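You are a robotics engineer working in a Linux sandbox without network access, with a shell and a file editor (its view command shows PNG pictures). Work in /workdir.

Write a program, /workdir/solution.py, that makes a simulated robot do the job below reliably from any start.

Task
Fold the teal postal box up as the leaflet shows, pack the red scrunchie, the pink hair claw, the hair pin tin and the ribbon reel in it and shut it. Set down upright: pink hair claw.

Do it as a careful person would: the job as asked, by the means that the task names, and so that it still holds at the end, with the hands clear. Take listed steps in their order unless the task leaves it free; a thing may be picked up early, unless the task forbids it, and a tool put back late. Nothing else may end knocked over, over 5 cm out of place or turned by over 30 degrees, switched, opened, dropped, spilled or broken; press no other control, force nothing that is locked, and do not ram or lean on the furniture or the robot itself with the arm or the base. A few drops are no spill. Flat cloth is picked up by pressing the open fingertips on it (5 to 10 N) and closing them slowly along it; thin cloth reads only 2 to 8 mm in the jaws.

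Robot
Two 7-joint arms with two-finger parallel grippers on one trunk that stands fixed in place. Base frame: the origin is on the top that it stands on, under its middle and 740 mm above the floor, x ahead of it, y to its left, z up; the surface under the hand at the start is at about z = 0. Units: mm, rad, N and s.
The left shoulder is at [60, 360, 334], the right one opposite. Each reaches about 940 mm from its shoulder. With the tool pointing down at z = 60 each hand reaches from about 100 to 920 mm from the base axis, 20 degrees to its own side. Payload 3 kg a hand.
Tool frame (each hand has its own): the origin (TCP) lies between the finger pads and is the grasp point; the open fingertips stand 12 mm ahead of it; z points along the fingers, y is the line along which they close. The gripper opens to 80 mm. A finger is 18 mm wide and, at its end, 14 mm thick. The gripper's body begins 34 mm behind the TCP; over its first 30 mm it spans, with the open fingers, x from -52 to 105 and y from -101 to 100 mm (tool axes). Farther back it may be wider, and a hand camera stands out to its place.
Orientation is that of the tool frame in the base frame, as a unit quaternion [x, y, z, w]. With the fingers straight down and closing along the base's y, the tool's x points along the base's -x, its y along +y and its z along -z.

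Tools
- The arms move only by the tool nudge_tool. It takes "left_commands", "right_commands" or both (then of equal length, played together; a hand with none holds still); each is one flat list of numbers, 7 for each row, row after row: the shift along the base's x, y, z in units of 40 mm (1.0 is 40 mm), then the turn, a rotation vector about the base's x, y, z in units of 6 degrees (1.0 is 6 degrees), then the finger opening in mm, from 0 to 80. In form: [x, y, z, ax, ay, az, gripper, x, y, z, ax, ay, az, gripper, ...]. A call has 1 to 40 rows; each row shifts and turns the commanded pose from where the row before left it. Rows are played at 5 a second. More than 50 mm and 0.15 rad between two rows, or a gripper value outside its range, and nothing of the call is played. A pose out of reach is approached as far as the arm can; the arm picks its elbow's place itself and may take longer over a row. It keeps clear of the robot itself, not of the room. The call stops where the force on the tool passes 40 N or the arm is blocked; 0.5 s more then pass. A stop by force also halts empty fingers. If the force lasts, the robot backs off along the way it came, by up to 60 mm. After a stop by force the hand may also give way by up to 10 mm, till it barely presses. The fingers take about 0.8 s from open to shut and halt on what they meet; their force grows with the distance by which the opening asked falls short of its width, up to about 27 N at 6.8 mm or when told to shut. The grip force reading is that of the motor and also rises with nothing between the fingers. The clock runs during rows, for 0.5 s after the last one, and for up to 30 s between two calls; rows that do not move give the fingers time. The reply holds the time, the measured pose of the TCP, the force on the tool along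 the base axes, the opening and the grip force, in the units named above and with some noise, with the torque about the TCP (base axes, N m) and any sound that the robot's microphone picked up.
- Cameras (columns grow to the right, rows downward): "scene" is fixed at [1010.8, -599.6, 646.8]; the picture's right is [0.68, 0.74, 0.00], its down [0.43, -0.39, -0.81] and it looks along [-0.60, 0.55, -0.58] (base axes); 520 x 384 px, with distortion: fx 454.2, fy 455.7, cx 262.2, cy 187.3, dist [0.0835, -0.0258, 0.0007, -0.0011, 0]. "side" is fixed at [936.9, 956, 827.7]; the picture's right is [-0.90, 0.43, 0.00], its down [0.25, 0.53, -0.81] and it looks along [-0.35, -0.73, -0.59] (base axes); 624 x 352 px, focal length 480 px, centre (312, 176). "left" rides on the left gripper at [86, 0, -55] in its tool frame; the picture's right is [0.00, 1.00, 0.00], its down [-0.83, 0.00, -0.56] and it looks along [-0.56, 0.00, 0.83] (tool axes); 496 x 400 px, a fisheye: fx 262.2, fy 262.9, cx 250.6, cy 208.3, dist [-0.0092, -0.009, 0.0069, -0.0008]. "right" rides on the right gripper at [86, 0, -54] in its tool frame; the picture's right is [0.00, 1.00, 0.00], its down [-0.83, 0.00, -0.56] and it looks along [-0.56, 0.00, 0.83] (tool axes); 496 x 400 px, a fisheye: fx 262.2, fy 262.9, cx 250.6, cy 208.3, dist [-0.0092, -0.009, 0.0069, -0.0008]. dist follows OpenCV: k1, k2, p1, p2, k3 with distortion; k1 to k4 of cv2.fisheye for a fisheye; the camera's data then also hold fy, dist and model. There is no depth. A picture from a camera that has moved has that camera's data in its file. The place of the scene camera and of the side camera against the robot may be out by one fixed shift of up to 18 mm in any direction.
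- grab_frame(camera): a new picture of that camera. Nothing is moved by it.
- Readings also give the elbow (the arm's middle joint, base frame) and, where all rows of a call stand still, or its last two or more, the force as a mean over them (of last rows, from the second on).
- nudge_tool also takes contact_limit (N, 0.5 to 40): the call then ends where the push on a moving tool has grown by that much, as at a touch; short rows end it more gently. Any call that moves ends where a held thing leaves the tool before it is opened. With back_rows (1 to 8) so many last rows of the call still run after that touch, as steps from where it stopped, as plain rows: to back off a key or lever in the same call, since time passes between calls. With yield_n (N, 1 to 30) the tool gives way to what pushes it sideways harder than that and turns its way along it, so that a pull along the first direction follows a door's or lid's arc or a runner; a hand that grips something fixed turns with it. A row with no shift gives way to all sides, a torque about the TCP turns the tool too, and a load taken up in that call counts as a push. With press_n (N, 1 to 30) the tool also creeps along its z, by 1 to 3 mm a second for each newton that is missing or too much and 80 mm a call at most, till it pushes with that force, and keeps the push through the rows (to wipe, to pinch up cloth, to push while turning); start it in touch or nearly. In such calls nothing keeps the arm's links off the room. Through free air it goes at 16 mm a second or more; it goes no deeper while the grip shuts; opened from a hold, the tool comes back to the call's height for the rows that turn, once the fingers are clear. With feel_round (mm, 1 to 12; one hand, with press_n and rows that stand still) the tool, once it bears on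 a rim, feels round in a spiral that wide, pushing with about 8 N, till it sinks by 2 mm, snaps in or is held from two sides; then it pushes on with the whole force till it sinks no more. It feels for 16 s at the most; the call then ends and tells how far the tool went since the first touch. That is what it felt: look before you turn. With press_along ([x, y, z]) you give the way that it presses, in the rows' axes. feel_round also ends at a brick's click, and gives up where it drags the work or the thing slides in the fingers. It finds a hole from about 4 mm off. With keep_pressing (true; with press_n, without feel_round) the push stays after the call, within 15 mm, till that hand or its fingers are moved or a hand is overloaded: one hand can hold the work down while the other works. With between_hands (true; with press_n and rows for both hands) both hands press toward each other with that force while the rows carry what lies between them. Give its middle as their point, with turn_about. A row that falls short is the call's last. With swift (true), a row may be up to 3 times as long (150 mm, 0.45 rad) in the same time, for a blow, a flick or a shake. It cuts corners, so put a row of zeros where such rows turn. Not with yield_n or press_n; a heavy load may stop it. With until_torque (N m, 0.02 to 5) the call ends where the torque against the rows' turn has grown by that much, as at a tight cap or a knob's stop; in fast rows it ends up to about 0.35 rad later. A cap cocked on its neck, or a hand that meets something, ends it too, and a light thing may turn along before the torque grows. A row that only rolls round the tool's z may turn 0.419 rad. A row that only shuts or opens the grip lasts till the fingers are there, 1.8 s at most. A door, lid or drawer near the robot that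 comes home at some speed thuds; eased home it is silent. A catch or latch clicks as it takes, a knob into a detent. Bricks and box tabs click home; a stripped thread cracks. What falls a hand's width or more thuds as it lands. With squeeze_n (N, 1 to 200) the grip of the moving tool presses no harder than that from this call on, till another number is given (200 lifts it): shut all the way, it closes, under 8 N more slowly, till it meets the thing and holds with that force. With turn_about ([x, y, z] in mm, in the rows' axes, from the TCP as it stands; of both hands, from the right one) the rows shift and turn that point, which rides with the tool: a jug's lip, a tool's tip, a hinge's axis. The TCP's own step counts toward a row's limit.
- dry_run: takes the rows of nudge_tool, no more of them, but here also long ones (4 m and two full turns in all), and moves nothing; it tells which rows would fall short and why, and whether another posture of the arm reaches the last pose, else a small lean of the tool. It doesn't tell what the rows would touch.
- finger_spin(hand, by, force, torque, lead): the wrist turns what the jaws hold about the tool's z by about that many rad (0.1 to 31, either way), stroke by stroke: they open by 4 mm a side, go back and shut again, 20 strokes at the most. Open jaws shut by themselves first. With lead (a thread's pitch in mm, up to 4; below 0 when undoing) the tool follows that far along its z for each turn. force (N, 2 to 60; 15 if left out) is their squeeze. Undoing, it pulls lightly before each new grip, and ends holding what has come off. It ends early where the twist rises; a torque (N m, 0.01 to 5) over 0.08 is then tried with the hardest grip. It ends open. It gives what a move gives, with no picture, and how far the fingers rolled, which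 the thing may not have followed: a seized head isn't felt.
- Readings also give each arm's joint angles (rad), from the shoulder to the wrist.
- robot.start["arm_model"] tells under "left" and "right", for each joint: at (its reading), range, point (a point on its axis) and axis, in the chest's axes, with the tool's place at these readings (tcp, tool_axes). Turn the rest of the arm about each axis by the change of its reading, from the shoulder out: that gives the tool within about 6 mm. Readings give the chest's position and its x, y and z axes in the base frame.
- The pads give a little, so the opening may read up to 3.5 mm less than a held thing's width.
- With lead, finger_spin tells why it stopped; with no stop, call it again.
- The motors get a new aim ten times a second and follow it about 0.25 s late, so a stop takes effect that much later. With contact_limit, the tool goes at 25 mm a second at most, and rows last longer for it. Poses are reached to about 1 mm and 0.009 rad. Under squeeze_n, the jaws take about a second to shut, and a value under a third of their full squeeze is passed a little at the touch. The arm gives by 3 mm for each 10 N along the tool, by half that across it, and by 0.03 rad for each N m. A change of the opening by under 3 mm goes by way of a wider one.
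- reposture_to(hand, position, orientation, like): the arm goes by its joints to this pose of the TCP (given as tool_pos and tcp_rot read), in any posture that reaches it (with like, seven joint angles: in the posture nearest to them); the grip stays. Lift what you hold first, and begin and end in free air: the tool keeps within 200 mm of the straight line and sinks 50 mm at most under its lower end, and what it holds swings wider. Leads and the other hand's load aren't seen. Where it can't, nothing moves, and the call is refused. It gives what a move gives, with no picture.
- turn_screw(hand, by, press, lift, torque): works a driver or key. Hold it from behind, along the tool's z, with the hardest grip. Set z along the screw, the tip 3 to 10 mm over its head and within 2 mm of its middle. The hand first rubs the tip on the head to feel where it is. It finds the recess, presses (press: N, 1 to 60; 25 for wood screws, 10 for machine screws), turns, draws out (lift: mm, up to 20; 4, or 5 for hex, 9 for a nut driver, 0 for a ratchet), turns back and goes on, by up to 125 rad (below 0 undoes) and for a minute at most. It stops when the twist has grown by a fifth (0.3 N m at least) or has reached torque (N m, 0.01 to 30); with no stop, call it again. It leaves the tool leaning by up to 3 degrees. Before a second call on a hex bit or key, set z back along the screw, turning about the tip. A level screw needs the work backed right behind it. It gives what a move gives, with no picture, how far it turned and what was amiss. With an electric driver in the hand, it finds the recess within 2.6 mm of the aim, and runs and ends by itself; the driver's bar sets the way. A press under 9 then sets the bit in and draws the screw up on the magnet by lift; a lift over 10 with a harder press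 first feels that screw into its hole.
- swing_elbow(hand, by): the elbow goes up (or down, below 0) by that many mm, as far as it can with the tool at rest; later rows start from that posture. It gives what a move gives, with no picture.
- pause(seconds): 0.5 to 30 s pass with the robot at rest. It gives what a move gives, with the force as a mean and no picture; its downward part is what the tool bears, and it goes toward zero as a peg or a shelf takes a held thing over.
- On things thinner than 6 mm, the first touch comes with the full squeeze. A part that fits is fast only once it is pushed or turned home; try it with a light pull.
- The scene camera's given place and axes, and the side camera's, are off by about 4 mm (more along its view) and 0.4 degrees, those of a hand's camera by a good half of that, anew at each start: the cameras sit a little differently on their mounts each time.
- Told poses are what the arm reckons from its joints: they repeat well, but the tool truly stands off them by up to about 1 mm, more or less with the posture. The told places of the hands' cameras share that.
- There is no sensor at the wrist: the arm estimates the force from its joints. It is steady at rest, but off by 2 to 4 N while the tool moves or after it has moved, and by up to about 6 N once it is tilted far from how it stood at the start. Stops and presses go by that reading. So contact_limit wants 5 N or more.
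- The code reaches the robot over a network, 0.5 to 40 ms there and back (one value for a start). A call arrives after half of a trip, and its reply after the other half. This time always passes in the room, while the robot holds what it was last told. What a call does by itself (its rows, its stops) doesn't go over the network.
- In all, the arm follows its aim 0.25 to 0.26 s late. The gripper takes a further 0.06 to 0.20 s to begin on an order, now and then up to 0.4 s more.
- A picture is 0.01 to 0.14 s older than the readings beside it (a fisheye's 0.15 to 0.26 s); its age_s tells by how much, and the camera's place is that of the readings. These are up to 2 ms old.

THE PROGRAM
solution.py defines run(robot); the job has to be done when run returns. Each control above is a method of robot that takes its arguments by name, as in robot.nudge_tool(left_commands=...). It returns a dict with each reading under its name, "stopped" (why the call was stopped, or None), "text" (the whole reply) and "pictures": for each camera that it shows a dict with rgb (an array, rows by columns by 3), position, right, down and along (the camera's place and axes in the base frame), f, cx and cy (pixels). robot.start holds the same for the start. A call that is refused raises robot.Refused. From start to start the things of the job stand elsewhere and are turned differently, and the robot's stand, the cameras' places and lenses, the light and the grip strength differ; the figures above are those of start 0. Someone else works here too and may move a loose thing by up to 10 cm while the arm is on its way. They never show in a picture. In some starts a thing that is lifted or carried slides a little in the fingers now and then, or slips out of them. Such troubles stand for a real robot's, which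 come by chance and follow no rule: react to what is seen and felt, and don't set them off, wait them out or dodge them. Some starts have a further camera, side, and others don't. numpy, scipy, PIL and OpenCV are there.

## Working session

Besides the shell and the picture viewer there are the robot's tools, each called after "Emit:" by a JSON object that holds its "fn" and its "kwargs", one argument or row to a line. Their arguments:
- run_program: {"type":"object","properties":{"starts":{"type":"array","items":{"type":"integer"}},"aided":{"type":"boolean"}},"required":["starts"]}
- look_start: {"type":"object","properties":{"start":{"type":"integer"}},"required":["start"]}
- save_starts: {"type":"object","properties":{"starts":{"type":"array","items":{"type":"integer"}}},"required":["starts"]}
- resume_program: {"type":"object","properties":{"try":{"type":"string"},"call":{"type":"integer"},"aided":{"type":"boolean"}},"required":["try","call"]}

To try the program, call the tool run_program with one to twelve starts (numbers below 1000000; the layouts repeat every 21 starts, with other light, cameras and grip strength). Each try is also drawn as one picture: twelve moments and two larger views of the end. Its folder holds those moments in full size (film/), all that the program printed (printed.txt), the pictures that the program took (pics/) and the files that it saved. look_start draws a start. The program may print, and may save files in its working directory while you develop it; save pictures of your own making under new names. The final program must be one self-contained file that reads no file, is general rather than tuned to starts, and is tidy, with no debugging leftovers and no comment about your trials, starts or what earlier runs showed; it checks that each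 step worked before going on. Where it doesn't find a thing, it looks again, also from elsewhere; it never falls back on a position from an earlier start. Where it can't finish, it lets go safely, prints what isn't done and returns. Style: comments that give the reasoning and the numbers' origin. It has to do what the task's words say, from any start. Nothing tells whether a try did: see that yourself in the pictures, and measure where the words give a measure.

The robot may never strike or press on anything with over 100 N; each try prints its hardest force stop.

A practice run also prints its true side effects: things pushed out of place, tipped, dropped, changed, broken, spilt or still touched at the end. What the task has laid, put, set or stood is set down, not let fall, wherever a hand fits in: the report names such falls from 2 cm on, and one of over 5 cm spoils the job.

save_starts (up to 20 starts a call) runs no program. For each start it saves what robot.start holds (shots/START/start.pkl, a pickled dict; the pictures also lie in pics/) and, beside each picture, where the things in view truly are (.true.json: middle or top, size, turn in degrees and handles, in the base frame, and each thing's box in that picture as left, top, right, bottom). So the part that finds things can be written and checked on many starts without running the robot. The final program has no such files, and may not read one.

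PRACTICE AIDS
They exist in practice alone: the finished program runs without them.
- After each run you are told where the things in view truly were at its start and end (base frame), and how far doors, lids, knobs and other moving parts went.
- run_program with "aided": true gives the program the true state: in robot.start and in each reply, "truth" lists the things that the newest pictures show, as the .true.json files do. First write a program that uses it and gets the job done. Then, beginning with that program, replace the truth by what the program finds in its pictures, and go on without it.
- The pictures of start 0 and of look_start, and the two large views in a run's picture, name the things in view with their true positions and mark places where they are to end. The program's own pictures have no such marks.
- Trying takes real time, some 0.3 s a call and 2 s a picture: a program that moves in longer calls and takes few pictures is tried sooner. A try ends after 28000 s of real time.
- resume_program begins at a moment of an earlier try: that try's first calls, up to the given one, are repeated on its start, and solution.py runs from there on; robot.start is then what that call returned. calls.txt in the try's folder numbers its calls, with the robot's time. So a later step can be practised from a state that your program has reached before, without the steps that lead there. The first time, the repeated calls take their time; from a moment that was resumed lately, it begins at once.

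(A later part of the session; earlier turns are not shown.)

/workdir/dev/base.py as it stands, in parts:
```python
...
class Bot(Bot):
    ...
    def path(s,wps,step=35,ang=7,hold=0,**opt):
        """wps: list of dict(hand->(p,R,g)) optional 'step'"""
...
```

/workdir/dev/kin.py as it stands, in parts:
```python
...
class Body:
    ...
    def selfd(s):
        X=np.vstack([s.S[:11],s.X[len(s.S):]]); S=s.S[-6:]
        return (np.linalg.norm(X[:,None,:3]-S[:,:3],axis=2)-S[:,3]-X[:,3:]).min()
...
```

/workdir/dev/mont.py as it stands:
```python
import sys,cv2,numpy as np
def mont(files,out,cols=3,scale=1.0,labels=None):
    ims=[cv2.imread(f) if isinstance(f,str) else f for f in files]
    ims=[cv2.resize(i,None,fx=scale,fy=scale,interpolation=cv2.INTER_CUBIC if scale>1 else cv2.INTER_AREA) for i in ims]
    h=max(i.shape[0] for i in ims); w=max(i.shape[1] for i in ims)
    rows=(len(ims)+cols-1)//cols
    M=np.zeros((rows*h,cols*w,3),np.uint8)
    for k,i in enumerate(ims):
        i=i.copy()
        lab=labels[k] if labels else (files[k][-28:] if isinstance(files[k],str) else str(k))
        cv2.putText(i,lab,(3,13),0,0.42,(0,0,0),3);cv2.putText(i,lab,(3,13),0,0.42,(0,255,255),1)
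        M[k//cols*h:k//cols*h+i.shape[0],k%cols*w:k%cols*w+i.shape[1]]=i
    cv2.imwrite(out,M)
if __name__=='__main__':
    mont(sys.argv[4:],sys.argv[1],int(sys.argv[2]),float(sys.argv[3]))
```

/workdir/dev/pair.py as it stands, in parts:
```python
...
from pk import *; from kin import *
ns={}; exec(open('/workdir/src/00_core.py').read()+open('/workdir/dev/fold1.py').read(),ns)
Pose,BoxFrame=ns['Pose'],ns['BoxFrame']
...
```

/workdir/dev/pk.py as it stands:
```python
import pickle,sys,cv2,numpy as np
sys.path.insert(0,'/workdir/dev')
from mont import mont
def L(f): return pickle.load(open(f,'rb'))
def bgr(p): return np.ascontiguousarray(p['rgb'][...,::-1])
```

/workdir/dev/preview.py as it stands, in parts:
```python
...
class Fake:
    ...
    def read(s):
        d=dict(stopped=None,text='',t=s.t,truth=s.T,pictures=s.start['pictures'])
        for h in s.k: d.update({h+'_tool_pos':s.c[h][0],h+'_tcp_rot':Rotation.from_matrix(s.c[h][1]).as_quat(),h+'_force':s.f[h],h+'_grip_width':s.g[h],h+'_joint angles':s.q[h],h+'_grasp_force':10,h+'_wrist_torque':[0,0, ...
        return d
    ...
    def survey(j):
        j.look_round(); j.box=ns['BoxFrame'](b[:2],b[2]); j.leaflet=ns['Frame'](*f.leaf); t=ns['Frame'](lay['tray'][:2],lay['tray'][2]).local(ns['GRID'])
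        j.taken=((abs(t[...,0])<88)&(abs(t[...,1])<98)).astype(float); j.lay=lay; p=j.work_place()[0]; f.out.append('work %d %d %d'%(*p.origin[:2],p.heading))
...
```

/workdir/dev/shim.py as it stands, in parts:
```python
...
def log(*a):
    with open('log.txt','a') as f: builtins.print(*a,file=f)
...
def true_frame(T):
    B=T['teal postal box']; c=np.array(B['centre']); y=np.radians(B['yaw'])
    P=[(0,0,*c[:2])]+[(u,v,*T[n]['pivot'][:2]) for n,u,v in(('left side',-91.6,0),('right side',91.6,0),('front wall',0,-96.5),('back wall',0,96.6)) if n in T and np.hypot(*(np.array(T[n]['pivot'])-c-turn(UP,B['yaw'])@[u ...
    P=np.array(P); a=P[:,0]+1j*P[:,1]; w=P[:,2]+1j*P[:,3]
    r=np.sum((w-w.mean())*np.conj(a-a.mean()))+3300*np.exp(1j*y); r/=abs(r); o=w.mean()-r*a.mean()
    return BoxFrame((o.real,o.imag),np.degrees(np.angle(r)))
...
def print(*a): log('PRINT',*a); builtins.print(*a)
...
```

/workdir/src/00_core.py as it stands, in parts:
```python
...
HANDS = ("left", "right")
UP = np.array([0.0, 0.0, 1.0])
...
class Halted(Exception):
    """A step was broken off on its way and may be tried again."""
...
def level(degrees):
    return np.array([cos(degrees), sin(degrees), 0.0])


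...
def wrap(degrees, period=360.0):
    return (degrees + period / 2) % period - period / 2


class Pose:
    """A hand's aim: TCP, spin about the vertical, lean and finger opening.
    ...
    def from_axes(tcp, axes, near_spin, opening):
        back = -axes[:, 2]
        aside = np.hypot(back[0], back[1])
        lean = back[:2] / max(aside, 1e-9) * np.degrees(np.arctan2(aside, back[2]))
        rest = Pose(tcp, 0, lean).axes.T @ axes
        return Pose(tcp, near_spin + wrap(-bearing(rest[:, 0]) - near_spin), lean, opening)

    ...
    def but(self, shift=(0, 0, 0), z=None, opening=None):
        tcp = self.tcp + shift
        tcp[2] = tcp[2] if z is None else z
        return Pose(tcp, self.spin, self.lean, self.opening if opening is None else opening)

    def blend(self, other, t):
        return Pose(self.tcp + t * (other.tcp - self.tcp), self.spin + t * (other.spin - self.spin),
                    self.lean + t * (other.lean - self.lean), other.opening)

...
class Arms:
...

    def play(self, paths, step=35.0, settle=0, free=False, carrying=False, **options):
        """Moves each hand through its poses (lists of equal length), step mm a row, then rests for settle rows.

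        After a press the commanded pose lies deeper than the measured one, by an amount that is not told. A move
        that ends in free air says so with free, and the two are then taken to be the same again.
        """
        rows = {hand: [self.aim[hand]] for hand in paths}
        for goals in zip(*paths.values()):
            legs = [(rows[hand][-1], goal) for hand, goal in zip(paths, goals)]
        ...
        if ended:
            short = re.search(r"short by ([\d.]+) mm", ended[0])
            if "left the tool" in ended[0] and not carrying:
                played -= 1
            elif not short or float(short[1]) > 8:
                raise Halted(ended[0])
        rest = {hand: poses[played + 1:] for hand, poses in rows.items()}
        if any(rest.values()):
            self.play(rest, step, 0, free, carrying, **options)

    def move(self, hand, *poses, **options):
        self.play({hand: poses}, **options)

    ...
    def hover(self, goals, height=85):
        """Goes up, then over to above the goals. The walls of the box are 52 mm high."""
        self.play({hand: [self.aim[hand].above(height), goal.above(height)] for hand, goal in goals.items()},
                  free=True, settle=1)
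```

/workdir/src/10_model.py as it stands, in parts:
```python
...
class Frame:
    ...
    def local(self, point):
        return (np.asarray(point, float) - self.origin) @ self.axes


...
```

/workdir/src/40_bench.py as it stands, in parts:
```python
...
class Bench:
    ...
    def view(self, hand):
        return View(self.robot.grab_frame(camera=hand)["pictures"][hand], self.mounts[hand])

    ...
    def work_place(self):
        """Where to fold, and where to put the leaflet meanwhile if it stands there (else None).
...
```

```bash
cd /workdir && grep -n "def " dev/fold1.py && sed -n '/def grip_front/,$p' dev/fold1.py
```

```text
3:    def __init__(self, centre, to_lid):
10:    def way(self, d): return np.asarray(d, float) @ self.axes.T
11:    def place(self, p): return self.origin + self.way(p)
12:    def local(self, p): return (np.asarray(p, float) - self.origin) @ self.axes
13:    def pose(self, point, spin=0, lean=(0, 0), opening=0, lead=None):
25:    def __init__(self, robot):
27:    def hover(self, height=85, **goals):
32:    def hold(self, hand, pose, force=18, brace=(0,0,0)):
36:    def lift_edge(self, hand, hinge, out, length, spin, final=45, push=17):
53:    def arc(self, hinge, out, length, angles, spin, lean=(0,0), bite=10, gap=0):
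62:    def raise_side(self, side):
80:    def sides(self):
86:    def ear(self, hand, side, end, final=148):
89:        def at(t, opening):
99:    def ears(self):
110:    def jaw(self, v, z, lean, opening):
114:    def front(self):
122:    def roll(self):
132:    def seat(self):
154:    def square(self):
163:    def fold_up(self, hand, hinge, out, length, spin, lean, final, dwell=10):
179:    def wings(self, sides=(-1,1)):
192:    def flap(self):
199:    def holder(self, u, v, spin, tilt):
201:    def grip_front(self, u=0):
206:    def back(self):
210:        def on_flap(t, opening):
227:    def on_lid(self, wall, lid, r=158, opening=60):
234:    def behind_lid(self, angles):
236:    def let_lid_go(self):
241:    def shut(self):
    def grip_front(self, u=0):
        a, box = self.arms, self.box; F = box.front
        grip = box.pose((u, -93.1, 28), 180, opening=40)
        self.hover(**{F: grip}, height=70)
        a.move(F, grip, grip.but(opening=0), settle=1, step=15)
    def back(self):
        a, box = self.arms, self.box; F, K = box.front, box.back
        self.grip_front(-30); note(self,'front')
        hinge = np.array([0, 96.6, 1.5])
        def on_flap(t, opening):
            tips = turn((1, 0, 0), t) @ [20, 229.5 + min(t / 10, 1), 18]
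            pose = box.pose((0, 0, 0), -180, (0, -8 - 0.65 * t), opening)
            return pose.but(box.place(hinge + tips) - pose.tip_corners().mean(0))
        self.hover(**{K: on_flap(0, 40)}, height=60)
        a.move(K, on_flap(0, 40), on_flap(0, 0), step=15, settle=1); note(self,'pinched')
        for t in (20, 40, 55, 68):
            a.move(K, on_flap(t - 10, 0), on_flap(t - 5, 0), on_flap(t, 0), step=15); note(self,'lift')
        self.robot.pause(seconds=8)
        a.move(K, *[on_flap(t, 0) for t in range(63, 22, -5)], on_flap(23, 50), on_flap(23, 50).but(-on_flap(23, 50).axes[:, 2] * 50), step=25, free=True); note(self,'free')
        path = lambda ts: [p.but(opening=60) for p in self.arc(hinge, (0, 1, 0), 228, ts, -90, (0, 30), bite=20)]
        start = path([12])[0].but(box.v * 25).tips_at(25)
        self.hover(**{K: start.but(box.v * 20)}, height=150)
        a.move(K, start)
        for t in range(30, 111, 20):
            a.move(K, *path([t - 15, t - 10, t - 5, t]), step=25); note(self,'push %d' % t)
        snap(self, 'scene')
    def on_lid(self, wall, lid, r=158, opening=60):
        box = self.box
        ray = lambda t: np.array([0, cos(t), sin(t)])
        p = np.array([0, 96.6, 1.5]) + 49.2 * ray(wall) + r * ray(lid) + 1.5 * ray(lid - 90)
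        pose = box.pose((0, 0, 0), -90, (0, np.interp(lid, (120, 180), (30, -10))), opening)
        corners = pose.tip_corners(); reach = corners @ -box.v
        return pose.but(box.place(p) - corners[reach > reach.max() - 0.5].mean(0))
    def behind_lid(self, angles):
        return [p.but(opening=60) for p in self.arc((0, 96.6, 1.5), (0, 1, 0), 228, angles, -90, (0, 30), bite=20)]
    def let_lid_go(self):
        a, box = self.arms, self.box; F, K = box.front, box.back
        self.robot.pause(seconds=8)
        a.move(K, *self.behind_lid(range(105, 39, -5)), step=25); note(self,'lid free')
        a.move(F, a.aim[F].but(opening=30), a.aim[F].but(opening=30).tips_at(80), step=15, free=True); note(self,'F left')
    def shut(self):
        self.locate()
        a, box = self.arms, self.box; F, K = box.front, box.back
        stop = box.pose((0, -92, 57), 90, (0, -35), 60, lead=(0, 1, 0))
        self.hover(**{F: stop}); a.move(F, stop.but(UP * 4), step=15); a.move(F, stop.but(-UP * 3), step=1.5); note(self,'stop')
        a.move(K, *self.behind_lid(range(45, 111, 5)), step=25); note(self,'upright')
        a.move(K, *[self.on_lid(90, t) for t in (125, 135, 145, 155, 162, 166)], step=12); note(self,'close')
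        tuck = box.pose((0, -81, 67), 90, (0, -35), 60, lead=(0, 1, 0))
        a.move(F, tuck.but(-box.v * 14), tuck, step=3); note(self,'tuck')
        a.move(K, self.on_lid(90, 170.5), step=2); note(self,'in')
        a.move(F, tuck.but(-box.v * 40), step=10); note(self,'F off')
        for t in (174, 177, 179):
            a.move(K, self.on_lid(90, t), step=3); note(self,'close %d' % t)
            if a.force(K)[2] > 12: break
        a.press(K, 12); note(self,'pressed'); snap(self,'scene')
        self.robot.pause(seconds=10)
        a.move(K, a.aim[K].but(UP * 20), step=5); note(self,'up')
        a.move(K, a.aim[K].but(UP * 150 + box.v * 50), step=15); note(self,'up'); snap(self,'scene'); note(self,'end',True)
```

```bash
cd /workdir && cat dev/preview.py dev/h.py dev/show.py dev/vis.py; head -c 1500 runs/071_start0/log.txt; df -h /workdir | tail -1; du -sh runs
```

```text
import sys,copy,json,re; sys.path.insert(0,'/workdir/dev')
from pk import *; from tr import truth; from kin import *
class Fake:
    class Refused(Exception): pass
    def __init__(s,start,box=None,leaf='keep',verbose=True):
        s.start=L(f'/workdir/shots/{start}/start.pkl'); T={}
        for k in range(start%21,40,21): T.update(truth(k))
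        s.T=[t for n,t in T.items() if 'pivot' not in t]; s.box=T['teal postal box']
        if box: s.box['centre']=[box[0],box[1],2]; s.box['yaw']=box[2]
        lf=T.get('box leaflet',dict(centre=[190,50],yaw=92)); s.leaf=(lf['centre'],lf['yaw']) if leaf=='keep' else leaf
        s.start['truth']=s.T; s.k={h:Kin(s.start,h) for h in('left','right')}
        s.q={h:s.k[h].q0.copy() for h in s.k}; s.c={h:s.k[h].fk(s.q[h])[:2] for h in s.k}; s.g={h:80 for h in s.k}
        s.B={h:Body(s.k[h],s.q[h],80) for h in s.k}; s.m={}; s.t=0; s.out=[]; s.res={}; s.verbose=verbose; s.f={h:[0,0,0] for h in s.k}
    def low(s,k,v): s.m[k]=min(s.m.get(k,1e9),v)
    def read(s):
        d=dict(stopped=None,text='',t=s.t,truth=s.T,pictures=s.start['pictures'])
        for h in s.k: d.update({h+'_tool_pos':s.c[h][0],h+'_tcp_rot':Rotation.from_matrix(s.c[h][1]).as_quat(),h+'_force':s.f[h],h+'_grip_width':s.g[h],h+'_joint angles':s.q[h],h+'_grasp_force':10,h+'_wrist_torque':[0,0,0]})
        return d
    def nudge_tool(s,**kw):
        C={h:np.reshape(kw[h+'_commands'],(-1,7)) for h in s.k if h+'_commands' in kw}
        for i in range(len(next(iter(C.values())))):
            s.t+=0.2
            for h,c in C.items():
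                r=c[i]; assert np.linalg.norm(r[:3])<=1.25 and np.linalg.norm(r[3:6])*6<8.59 and 0<=r[6]<=80
                s.f[h]=-kw.get('press_n',0)*np.array(kw.get('press_along',[0,0,0]))
                if not np.abs(r[:6]).max()>1e-6 and r[6]==s.g[h]: continue
                s.c[h]=(s.c[h][0]+r[:3]*40,Rotation.from_rotvec(np.radians(r[3:6]*6)).as_matrix()@s.c[h][1]); s.g[h]=r[6]
                q,e=s.k[h].ik(s.q[h],*s.c[h])
                if e>3: s.low(h[0]+'REACH',-1); continue
                s.q[h]=q; b=s.B[h]=Body(s.k[h],s.q[h],r[6])
                mg=np.degrees(np.minimum(s.q[h]-s.k[h].rng[:,0],s.k[h].rng[:,1]-s.q[h])); s.low(h[0]+'j%d'%(mg.argmin()+1),mg.min()*2)
                s.low(h[0]+'stretch',(s.q[h][3]-0.47)*40)
                if s.leaf and not hasattr(s,'noleaf'): s.low(h[0]+'leaf',leaflet_sd(b.M,*s.leaf))
                s.low(h[0]+'table',min(b.H[:,2].min(),(b.S[:b.nfore,2]-b.S[:b.nfore,3]).min())*3)
                s.low(h[0]+'pole',(np.hypot(b.M[:,0]+10,b.M[:,1])-b.M[:,3]-45).min()); s.low(h[0]+'self',b.selfd())
            s.low('arms',min(s.B['left'].sd(s.B['right'].X),s.B['right'].sd(s.B['left'].X)))
        s.t+=0.5
        return s.read()
    def grab_frame(s,camera): return s.read()
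    def pause(s,seconds): return s.read()
    def mark(s,tag):
        for k,v in s.m.items():
            if v<(1 if k=="arms" else 6):
                d=s.res.setdefault(re.sub(r':\d+','',tag).split('<')[-1],{})
                if v<d.get(k,(99,))[0]: d[k]=(v,re.findall(r'\d+',tag)[0])
        s.m={}
def preview(a):
    ns={}; exec(compile(open('/workdir/solution.py').read(),'solution.py','exec'),ns); ns['log']=lambda *a:None
    v=[int(x) for x in a.split(',')]; lay=json.load(open('/workdir/dev/layouts.json'))[str(v[0]%21)]
    f=Fake(v[0],None,(lay['leaf'][:2],lay['leaf'][2])); B=ns['Bench']; b=lay['box']
    def survey(j):
        j.look_round(); j.box=ns['BoxFrame'](b[:2],b[2]); j.leaflet=ns['Frame'](*f.leaf); t=ns['Frame'](lay['tray'][:2],lay['tray'][2]).local(ns['GRID'])
        j.taken=((abs(t[...,0])<88)&(abs(t[...,1])<98)).astype(float); j.lay=lay; p=j.work_place()[0]; f.out.append('work %d %d %d'%(*p.origin[:2],p.heading))
    if len(v)>4: f.noleaf=True
    if len(v)>1: wp=B.work_place; B.work_place=lambda j:(ns['BoxFrame'](v[1:3],v[3]),wp(j)[1])
    B.survey=survey; B.measure=lambda *a:True; ns['search_box']=lambda *a:None; ns['fit_box']=lambda V,b,A,*m:(b,A,[1])
    cl=B.carry_leaflet
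    def carry(j,g): f.leaf=None; ns['find_leaflet']=lambda V:g; cl(j,g); f.leaf=(g.origin,g.heading)
    B.carry_leaflet=carry; ns['Arms'].width=lambda s,h:5
    if 'preview_hook' in ns: ns['preview_hook'](lay)
    nt=f.nudge_tool
    def nudge(**kw):
        d=nt(**kw); fr=sys._getframe(1); N=[]
        while fr:
            if fr.f_code.co_filename=='solution.py' and fr.f_code.co_name not in('g','play','move','press','hover','insist','run','follow','do'): N.append('%s:%d'%(fr.f_code.co_name,fr.f_lineno))
            fr=fr.f_back
        f.mark('<'.join(N[:2])); d['heard']='click'; return d
    f.nudge_tool=nudge; ns['run'](f); o=[]
    return (a+' t=%d '%f.t+' '.join(f.out)+' '+'; '.join(n+' '+' '.join('%s=%d@%s'%(k,*x) for k,x in d.items()) for n,d in f.res.items()))[:700]
if __name__=='__main__':
    import multiprocessing as mp
    for r in mp.Pool(2).imap(preview,sys.argv[1:]): print(r)
import sys,glob; sys.path.insert(0,'/workdir/dev')
from pk import *; import numpy as np
a=sys.argv[1:]; run=sorted(glob.glob('/workdir/runs/%s*'%('' if a[0]=='-' else a[0])))[-1]
def H(f):
    f=open(f,'rb')
    while f.peek(1): yield pickle.load(f)
for n,d in H(run+'/hist.pkl'):
    if int(a[1])<=n<=int(a[2]):
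        print(n,'t%.1f'%d['t'],*[f"{h[0]} {d[h+'_tool_pos']} f{d[h+'_force']} g{d[h+'_grip_width']}" for h in (a[3:] or ('left','right'))])
import sys,glob; sys.path.insert(0,'/workdir/dev')
from pk import *; import cv2,numpy as np
# show.py [run] scale cols pattern... (pkl snaps or film frames)
a=sys.argv[1:]; run=sorted(glob.glob('/workdir/runs/%s*'%('' if a[0]=='-' else a[0])))[-1]; sc=float(a[1]); cols=int(a[2]); ims=[]
for p in a[3:]:
    crop=None
    if ':' in p: p,c=p.split(':'); crop=[int(x) for x in c.split(',')]
    for f in sorted(glob.glob(f'{run}/{p}')):
        im=np.ascontiguousarray(L(f)[0]['rgb'][:,:,::-1]) if f.endswith('pkl') else cv2.imread(f)
        if crop: im=im[crop[1]:crop[3],crop[0]:crop[2]]
        im=cv2.resize(im,None,fx=sc,fy=sc,interpolation=cv2.INTER_CUBIC if sc>1 else cv2.INTER_AREA); cv2.putText(im,f.split('/')[-1][:-4],(3,12),0,0.45,(0,255,255),1); ims.append(im)
h=max(i.shape[0] for i in ims); w=max(i.shape[1] for i in ims); out=np.zeros((h*-(-len(ims)//cols),w*min(cols,len(ims)),3),np.uint8)
for k,i in enumerate(ims): out[k//cols*h:k//cols*h+i.shape[0],k%cols*w:k%cols*w+i.shape[1]]=i
cv2.imwrite('/workdir/tmp/a.png',out); print(out.shape)
import sys,glob,time; sys.path.insert(0,'/workdir/dev')
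from pk import *
for _f in sorted(glob.glob('/workdir/src/[0-3]*.py')): exec(compile(open(_f).read(),_f,'exec'))
np.set_printoptions(precision=2,suppress=True,linewidth=200)
def draw(view,box=None,angles={},leaf=None,sc=1):
    im=cv2.resize(bgr(view.picture),None,fx=sc,fy=sc,interpolation=cv2.INTER_CUBIC); P=lambda p:np.round(((view.project(p)+.5)*sc-.5)*16).astype(np.int32)
    if box:
        for o,_ in folded(angles): cv2.polylines(im,[P(box.place(o))],True,(0,0,255),1,cv2.LINE_AA,4)
    if leaf:
        c=np.array([(-210,-96.5,0),(210,-96.5,0),(210,56.5,265),(-210,56.5,265)]); cv2.polylines(im,[P(leaf.place(np.vstack([np.linspace(a,b,12) for a,b in zip(c,np.roll(c,-1,0))])))],True,(255,0,0),1,cv2.LINE_AA,4)
    return im
('side', -1) A 8 z 0.4 0.3 f [-2.8  0.6  6.8] [-6.6  1.1  7.3] [-1.7 -0.8  1.1] angle 0.0 slip [-0.6  0.2  0. ]
  TXT 13 left hand out of reach, approached as far as the arm can: row 12 (row 12: the arm would meet the other arm; short by 4.0 mm and 0.122 rad)
  TXT 14 left hand out of reach, approached as far as the arm can: row 1 (row 1: the arm would meet the other arm; short by 3.0 mm and 0.087 rad)
  TXT 15 left hand out of reach, approached as far as the arm can: row 1 (row 1: the arm would meet the other arm; short by 3.0 mm and 0.087 rad)
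  TXT 16 left hand out of reach, approached as far as the arm can: row 1 (row 1: the arm would meet the other arm; short by 3.0 mm and 0.087 rad)
  TXT 17 left hand out of reach, approached as far as the arm can: row 1 (row 1: the arm would meet the other arm; short by 3.0 mm and 0.087 rad)
  TXT 18 left hand out of reach, approached as far as the arm can: row 1 (row 1: the arm would meet the other arm; short by 3.0 mm and 0.087 rad)
  TXT 19 left hand out of reach, approached as far as the arm can: row 1 (row 1: the arm would meet the other arm; short by 3.0 mm and 0.087 rad)
  TXT 20 left hand out of reach, approached as far as the arm can: row 1 (row 1: the arm would meet the other arm; short by 3.0 mm and 0.087 rad)
  TXT 21 left hand out of reach, approached as far as the arm can: row 1 (row 1: the arm would meet the other arm; short by 3.0 mm and 0.087 rad)
  TXT 22 left hand out of reach, approached as far as the arm can: row 1/dev/vda        252G  2.0G   80G   3% /
455M	runs
```

```bash
cd /workdir && cat dev/kin.py dev/tr.py dev/pk.py dev/lay.py; cat dev/layouts.json; ls shots/2/pics; python3 - <<'E'
import cv2,numpy as np,glob
ims=[cv2.imread(f'/workdir/shots/{s}/pics/000_scene.png') for s in (0,2,8,19)]
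ims=[cv2.resize(i,(520,384)) for i in ims]
cv2.imwrite('/workdir/tmp/a.png',np.vstack([np.hstack(ims[:2]),np.hstack(ims[2:])]))
E
```

```text
import numpy as np
from scipy.spatial.transform import Rotation
def _rod(a,t):
    K=np.array([[0,-a[2],a[1]],[a[2],0,-a[0]],[-a[1],a[0],0]]); return np.eye(3)+np.sin(t)*K+(1-np.cos(t))*K@K
class Kin:
    def __init__(s,start,h):
        m=start['arm_model'][h]; c=np.array(start['chest position'])
        s.q0=np.array(m['at']); s.rng=np.array(m['range']); s.P=np.array(m['point'])+c; s.A=np.array(m['axis']); s.A/=np.linalg.norm(s.A,axis=1)[:,None]
        s.t=np.array(m['tcp'])+c; s.R=Rotation.from_matrix(np.array(m['tool_axes']).T).as_matrix(); s.h=h
    def fk(s,q):
        R=np.eye(3); t=np.zeros(3); P=[];A=[]
        for i in range(7):
            P.append(R@s.P[i]+t); A.append(R@s.A[i]); r=_rod(s.A[i],q[i]-s.q0[i]); t=t+R@(s.P[i]-r@s.P[i]); R=R@r
        return R@s.t+t,R@s.R,np.array(P),np.array(A)
    def ik(s,q,p,R):
        q=q.copy()
        for it in range(25):
            t,Rt,P,A=s.fk(q); e=np.r_[(p-t)/1000,0.3*Rotation.from_matrix(R@Rt.T).as_rotvec()]
            if np.abs(e).max()<2e-4 and it: break
            J=np.vstack([np.cross(A,(t-P)/1000).T,0.3*A.T]); Ji=J.T@np.linalg.inv(J@J.T+1e-4*np.eye(6))
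            z=0.02*(s.q0-q)*(it==0)+0.3*(np.clip(q,s.rng[:,0]+0.15,s.rng[:,1]-0.15)-q)
            dq=Ji@e+(np.eye(7)-Ji@J)@z; q=np.clip(q+dq/max(1,np.abs(dq).max()/0.2),s.rng[:,0],s.rng[:,1])
        return q,np.abs(e).max()*1000
def boxpts(c,h,R=np.eye(3),d=12):
    g=[np.linspace(-x,x,max(2,int(2*x/d)+1)) for x in h]; G=np.stack(np.meshgrid(*g),-1).reshape(-1,3)
    G=G[(np.abs(np.abs(G)-h)<1e-6).sum(1)>=2]; return c+G@R.T
CAMR=_rod([0,1,0],np.radians(-34))
HB=[((0,0,-47),(20,101,13),np.eye(3)),((0,0,-83),(24,101,23),np.eye(3)),((0,0,-85),(31,35,23),np.eye(3)),((-41,0,-65),(11,16,21),np.eye(3)),((93,0,-65),(12,12,12),CAMR),((55,0,-80),(32,5,12),np.eye(3)),((0,-70,-115),(8,31,10),np.eye(3))]
HP=np.vstack([boxpts(np.array(c),np.array(h,float),R) for c,h,R in HB])
def fingers(g): return [((0,s*(g/2+7),3),(9,7,9),np.eye(3)) for s in(-1,1)]+[((0,s*(g/2+16),-26),(10.5,10,8),np.eye(3)) for s in(-1,1)]
def sdbox(X,c,h,R):
    d=np.abs((X-c)@R)-h; return np.linalg.norm(np.maximum(d,0),axis=-1)+np.minimum(d.max(-1),0)
class Body:
    def __init__(s,kin,q,g):
        t,R,P,A=kin.fk(q); s.t,s.R,s.g=t,R,g
        seg=lambda a,b,r,n:[(*(a+(b-a)*k),r) for k in np.linspace(0,1,n)]
        T=lambda *x:t+R@np.array(x,float)
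        S=seg(T(0,0,-145),T(0,0,-245),47,5)+[(*T(-45,45,-128),24),(*T(-58,58,-124),18)]
        fa=P[4]-A[4]*(A[4]@(P[4]-P[3]))
        s6=A[5]*(1 if kin.h=='left' else -1)
        S+=seg(T(0,0,-207),P[5],54,3)+[(*(P[5]-s6*70),58)]+seg(P[5]-s6*70,(P[5]+fa)/2,50,4)+seg((P[5]+fa)/2,fa,62,4)+[(*(P[3]+k*A[3]*50),62) for k in(-1,1)]
        s.nfore=len(S)
        S+=seg(P[2],P[1],68,5)+seg(P[0],P[0]-[0,0,240],75,4)
        s.S=np.array(S); s.H=t+HP@R.T
        s.F=t+np.vstack([boxpts(np.array(c),np.array(h,float),r,9) for c,h,r in fingers(g)])@R.T
        s.X=np.vstack([s.S,np.c_[np.vstack([s.H,s.F]),np.zeros(len(s.H)+len(s.F))]])
        s.M=np.vstack([s.X[:s.nfore],s.X[len(S):]])
    def sd(s,X):
        L=(X[:,:3]-s.t)@s.R
        d=np.min([sdbox(L,np.array(c),np.array(h),r) for c,h,r in HB+fingers(s.g)],0)
        return (np.minimum(d,(np.linalg.norm(X[:,None,:3]-s.S[:,:3],axis=2)-s.S[:,3]).min(1))-X[:,3]).min()
    def selfd(s):
        X=np.vstack([s.S[:11],s.X[len(s.S):]]); S=s.S[-6:]
        return (np.linalg.norm(X[:,None,:3]-S[:,:3],axis=2)-S[:,3]-X[:,3:]).min()
def leaflet_sd(X,c,yaw):
    R=_rod([0,0,1],np.radians(yaw)); L=(X[:,:3]-[c[0],c[1],0])@R
    n=np.array([0,-0.866,0.5])
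    d=np.stack([np.abs(L[:,0])-210,L[:,2]-265,(L-[0,-96.5,0])@n,L[:,1]-96.5],1)
    return (np.hypot(np.maximum(d[:,0],0),np.maximum(d[:,1:].max(1),0))+np.minimum(d.max(1),0)-X[:,3]).min()
import json,glob,sys
def truth(s):
    T={}
    for f in glob.glob(f'/workdir/shots/{s}/pics/*.true.json'):
        for t in json.load(open(f))['things']: t.pop('box',None); T[t['name']]=t
    return T
if __name__=='__main__':
    for t in truth(sys.argv[1]).values(): print(json.dumps(t).replace('.0,',',').replace('"',''))
import pickle,sys,cv2,numpy as np
sys.path.insert(0,'/workdir/dev')
from mont import mont
def L(f): return pickle.load(open(f,'rb'))
def bgr(p): return np.ascontiguousarray(p['rgb'][...,::-1])
import glob,json,sys,os; sys.path.insert(0,'/workdir/dev')
from pk import *
D=json.load(open('/workdir/dev/layouts.json')) if os.path.exists('/workdir/dev/layouts.json') else {}
for r in glob.glob('/workdir/runs/%s*'%sys.argv[1]):
    T=L(sorted(glob.glob(r+'/s0*.pkl'))[3])[1]; f=lambda n:[*T[n]['centre'][:2],T[n].get('yaw',0)]
    T.setdefault('order tray',dict(centre=list(np.mean([T[n]['centre'] for n in('red scrunchie','pink hair claw','hair pin tin','ribbon reel')],0)),yaw=T['pink hair claw']['yaw']))
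    D[str(int(r.split('start')[1])%21)]={k:f(n) for k,n in dict(box='teal postal box',leaf='box leaflet',tray='order tray',scrunchie='red scrunchie',claw='pink hair claw',tin='hair pin tin',reel='ribbon reel').items()}
json.dump(D,open('/workdir/dev/layouts.json','w'))
{"0": {"box": [460.0, 44.0, -23.0], "leaf": [177.0, 85.0, 94.0], "tray": [431.0, -299.0, 90.0], "scrunchie": [477.0, -258.0, 0], "claw": [476.0, -340.0, 90.0], "tin": [386.0, -340.0, 90.0], "reel": [387.0, -258.0, 90.0]}, "19": {"box": [490.0, -102.0, 48.0], "leaf": [169.0, -220.0, 136.0], "tray": [649.0, -401.0, 118.0], "scrunchie": [670.0, -343.0, 0], "claw": [708.0, -416.0, 118.0], "tin": [628.0, -458.0, 118.0], "reel": [590.0, -385.0, 118.0]}, "2": {"box": [70.0, -178.0, 177.0], "leaf": [470.0, -99.0, -98.0], "tray": [142.25, 185.75, -83.0], "scrunchie": [102.0, 140.0, 0], "claw": [93.0, 221.0, -83.0], "tin": [182.0, 232.0, -83.0], "reel": [192.0, 150.0, -83.0]}, "8": {"box": [536.0, 65.0, -48.0], "leaf": [331.0, 374.0, 49.0], "tray": [279.0, -88.5, 45.0], "scrunchie": [340.0, -91.0, 0], "claw": [282.0, -149.0, 45.0], "tin": [218.0, -86.0, 45.0], "reel": [276.0, -28.0, 45.0]}}000_left.json
000_left.png
000_left.true.json
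000_right.json
000_right.png
000_right.true.json
000_scene.json
000_scene.png
000_scene.true.json
000_side.json
000_side.png
000_side.true.json
```

View /workdir/tmp/a.png

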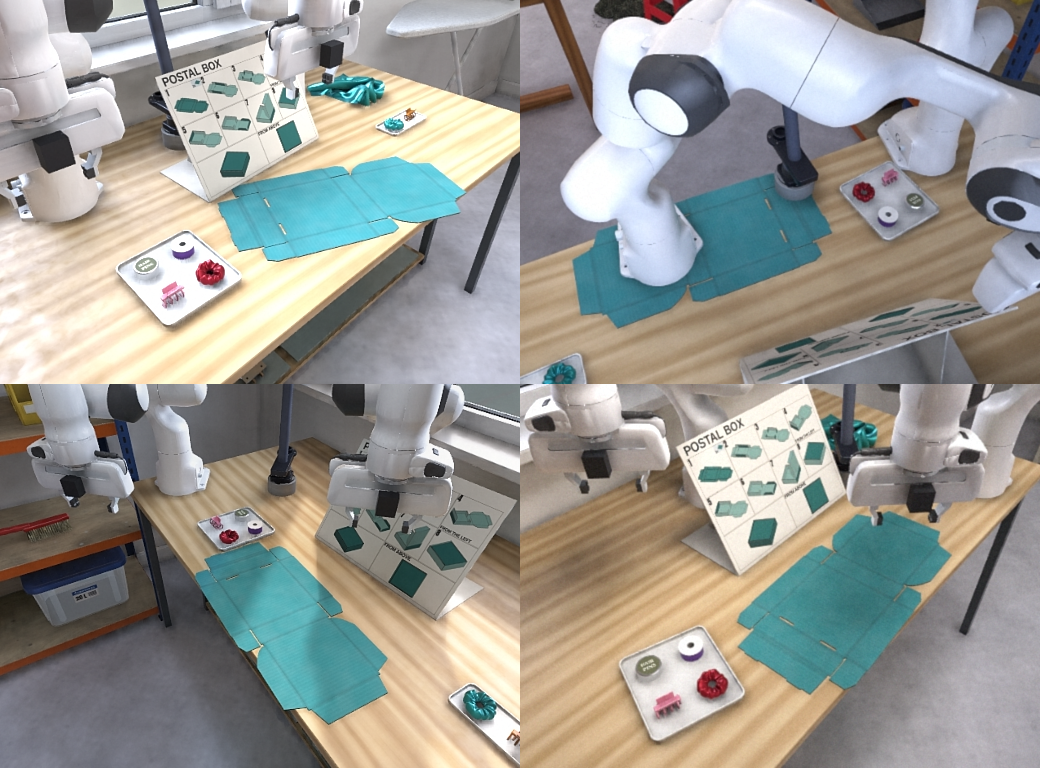

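```bash
cd /workdir && python3 - <<'E'
import re
def sub(f,a,b):
    s=open(f).read(); assert s.count(a)==1,(f,a,s.count(a)); open(f,'w').write(s.replace(a,b))
f='src/00_core.py'
sub(f,"free=False, carrying=False, **options):","free=False, carrying=False, restarts=5, **options):")
sub(f,'''            short = re.search(r"short by ([\\d.]+) mm", ended[0])
            if "left the tool" in ended[0] and not carrying:
                played -= 1
            elif not short or float(short[1]) > 8:
                raise Halted(ended[0])
''','''            short = re.search(r"short by ([\\d.]+) mm and ([\\d.]+) rad", ended[0])
            nearly = short and float(short[1]) < 8 and float(short[2]) < 0.05
            let_slip = "left the tool" in ended[0] and not carrying
            if not (nearly or let_slip) or not restarts:
                raise Halted(ended[0])
            played, restarts = played - let_slip, restarts - 1
''')
sub(f,"self.play(rest, step, 0, free, carrying, **options)","self.play(rest, step, 0, free, carrying, restarts, **options)")
open('dev/sub.py','w').write('''def sub(f,a,b):
    import glob; f=glob.glob('/workdir/src/%s*'%f)[0] if len(f)<3 else f
    s=open(f).read(); assert s.count(a)==1,(f,a,s.count(a)); open(f,'w').write(s.replace(a,b))
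def method(f,name,new):
    import glob,re; f=glob.glob('/workdir/src/%s*'%f)[0]; s=open(f).read()
    m=re.search(r'^( *)def %s\\(.*?\\n(?=\\n*(?:\\1def |\\1@|[^ \\n])|\\Z)'%name,s,re.S|re.M); open(f,'w').write(s[:m.start()]+new.lstrip('\\n')+s[m.end():])
''')
open('dev/log','w').write('''# log [run-prefix] [lines]
cd /workdir/runs; r=${1:--}; [ $r = - ] && r=$(ls | tail -1 | cut -c1-3); for d in $r*; do echo "== $d"; tail -n ${2:-40} $d/log.txt | cut -c1-170; done
''')
E
grep -rhoE "short by [^)]*" runs/*/log.txt | sed 's/[0-9.]\+/N/g' | sort | uniq -c
cat > tmp/r.py <<'E'
import sys; sys.path.insert(0,'/workdir/dev')
exec(open('dev/vis.py').read()); from kin import *; import json
lay=json.load(open('dev/layouts.json'))
for s in (2,8,19):
  st=L(f'shots/{s}/start.pkl')
  for g in ('scrunchie','claw','tin','reel'):
    for h in HANDS:
        k=Kin(st,h); out=[]
        for spin in range(-180,181,45):
            q=k.q0.copy(); t,R,_,_=k.fk(q); a=Pose.from_axes(t,R,0,80); p=lay[str(s)][g]; ok=True
            m=Pose((350,p[1]*.5,150),spin); b=Pose((p[0],p[1],100),spin); c=b.but(z=20)
            for x,y in((a,m),(m,b),(b,c)):
                for u in np.linspace(0,1,12): z=x.blend(y,u); q,e=k.ik(q,z.tcp,z.axes)
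            B=Body(k,q,60); pole=(np.hypot(B.M[:,0]+10,B.M[:,1])-B.M[:,3]-45).min()
            o=np.array([60,360*(1 if h=='right' else -1)]); foot=(np.hypot(*(B.M[:,:2]-o).T)-B.M[:,3]-80).min()
            out.append('   -  ' if e>3 else '%6d'%min(pole,B.selfd(),foot))
        print(s,g[:4].ljust(4),h[0],*out)
E
python3 tmp/r.py
```

```text
   1031 short by N mm and N rad
2 scru l    -12    -11    -10    -10    -10     -9    -10    -      -  
2 scru r    -      -      -      -56    -33    -30    -26    -21    -15
2 claw l    -      -      -      -10    -35    -20     -2    -      -  
2 claw r    -      -      -      -84    -40    -32    -13      8    -40
2 tin  l    -      -      -      -      -      -        3    -      -  
2 tin  r    -      -      -      -12     21     -4     -3     36     21
2 reel l    -       50     -6      0      5      7     13     -3    -  
2 reel r    -      -      -70     26     39     42     45     50     55
8 scru l    163    160    152    144    135    123    -16    -      -  
8 scru r    -      -       70    158    157    155    154    153    152
8 claw l    126    123    121    113    103     74    -98    -      -  
8 claw r    -      -53     54     69     70     71     72     73     73
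8 tin  l     65     61     58     54     50     32    -86    -      -  
8 tin  r    -      -      -26     91     74     74     74     74     74
8 reel l    113    109    106    103     99     91    -28    -      -  
8 reel r    -      -        2    106    114    117    120    124    127
19 scru l    -      -      -      -      -      -      -      -      -  
19 scru r    -      194    366    368    367    362    357    353    348
19 claw l    -      -      -      -      -      -      -      -      -  
19 claw r    -      264    400    402    396    391    387    383    379
19 tin  l    -      -      -      -      -      -      -      -      -  
19 tin  r    -      249    341    344    346    349    351    351    351
19 reel l    -      -      -      -      -      -      -      -      -  
19 reel r    -      175    299    302    305    308    311    314    314
```

```bash
cd /workdir && sh dev/mk <<'E'
    job.robot.strict=False
    job.survey(); T=job.robot.T; G=('red scrunchie','pink hair claw','hair pin tin','ribbon reel')
    log('box err',true_frame(T).local(job.box.origin),'leaf',job.leaflet.origin-T['box leaflet']['centre'],wrap(job.leaflet.heading-T['box leaflet']['yaw']))
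    p,s=job.work_place(); log('work',p.origin,p.heading,s and s.origin)
    c=np.mean([T[n]['centre'] for n in G if n in T],0); h='left' if c[1]>0 else 'right'; o=HANDS[h=='left']; sg=1 if h=='left' else -1
    a.hover({o:Pose((400,-450*sg,330),0,opening=80)},height=300)
    spin=-180*sg if c[0]<300 else -90*sg
    a.hover({h:Pose(c*(1,1,0)+UP*170,spin,opening=80)},height=300)
    a.move(h,Pose(c*(1,1,0)+UP*170-level(spin)*(60 if c[0]<200 else -10),spin,opening=80),free=True,settle=1) if c[0]>200 else a.move(h,Pose(c*(1,1,0)+UP*200-level(spin)*130,spin,opening=80),free=True,settle=1)
    job.view(h)
    if c[0]>200:
        for n,sp in zip(G,(45,90,135,90)):
            p=np.array(T[n]['centre'])*(1,1,0)
            a.hover({h:Pose(p+UP*100+level(sp)*35,sp,opening=80)},height=60); job.view(h)
    elif 0 or abs(c[0]-142)<2:
        for hh in HANDS:
            if hh=='right': a.hover({'left':Pose((450,500,330),0,opening=80)}); a.hover({'right':Pose((350,0,150),90,opening=80)})
            for n in G:
                for sp in ((-180,-135,-90,-45,0,45) if hh=='left' else (0,45,90,135,180)):
                    p=np.array(T[n]['centre'])*(1,1,0); P=[a.aim[hh].blend(Pose(p+UP*90,sp),t) for t in np.linspace(0,1,5)]+[Pose(p+UP*23,sp)]
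                    rows=[float(x) for A,B in zip(P,P[1:]) for x in (*(B.tcp-A.tcp)/40,*Rotation.from_matrix(B.axes@A.axes.T).as_rotvec(degrees=True)/6,62)]
                    d=robot.dry_run(**{hh+'_commands':rows}); log(hh,n,sp,d['text'].replace('\n',' | ')[:300])
        log({k:v for k,v in d.items() if k not in('truth','text')})
E
```

```text
(no output)
```

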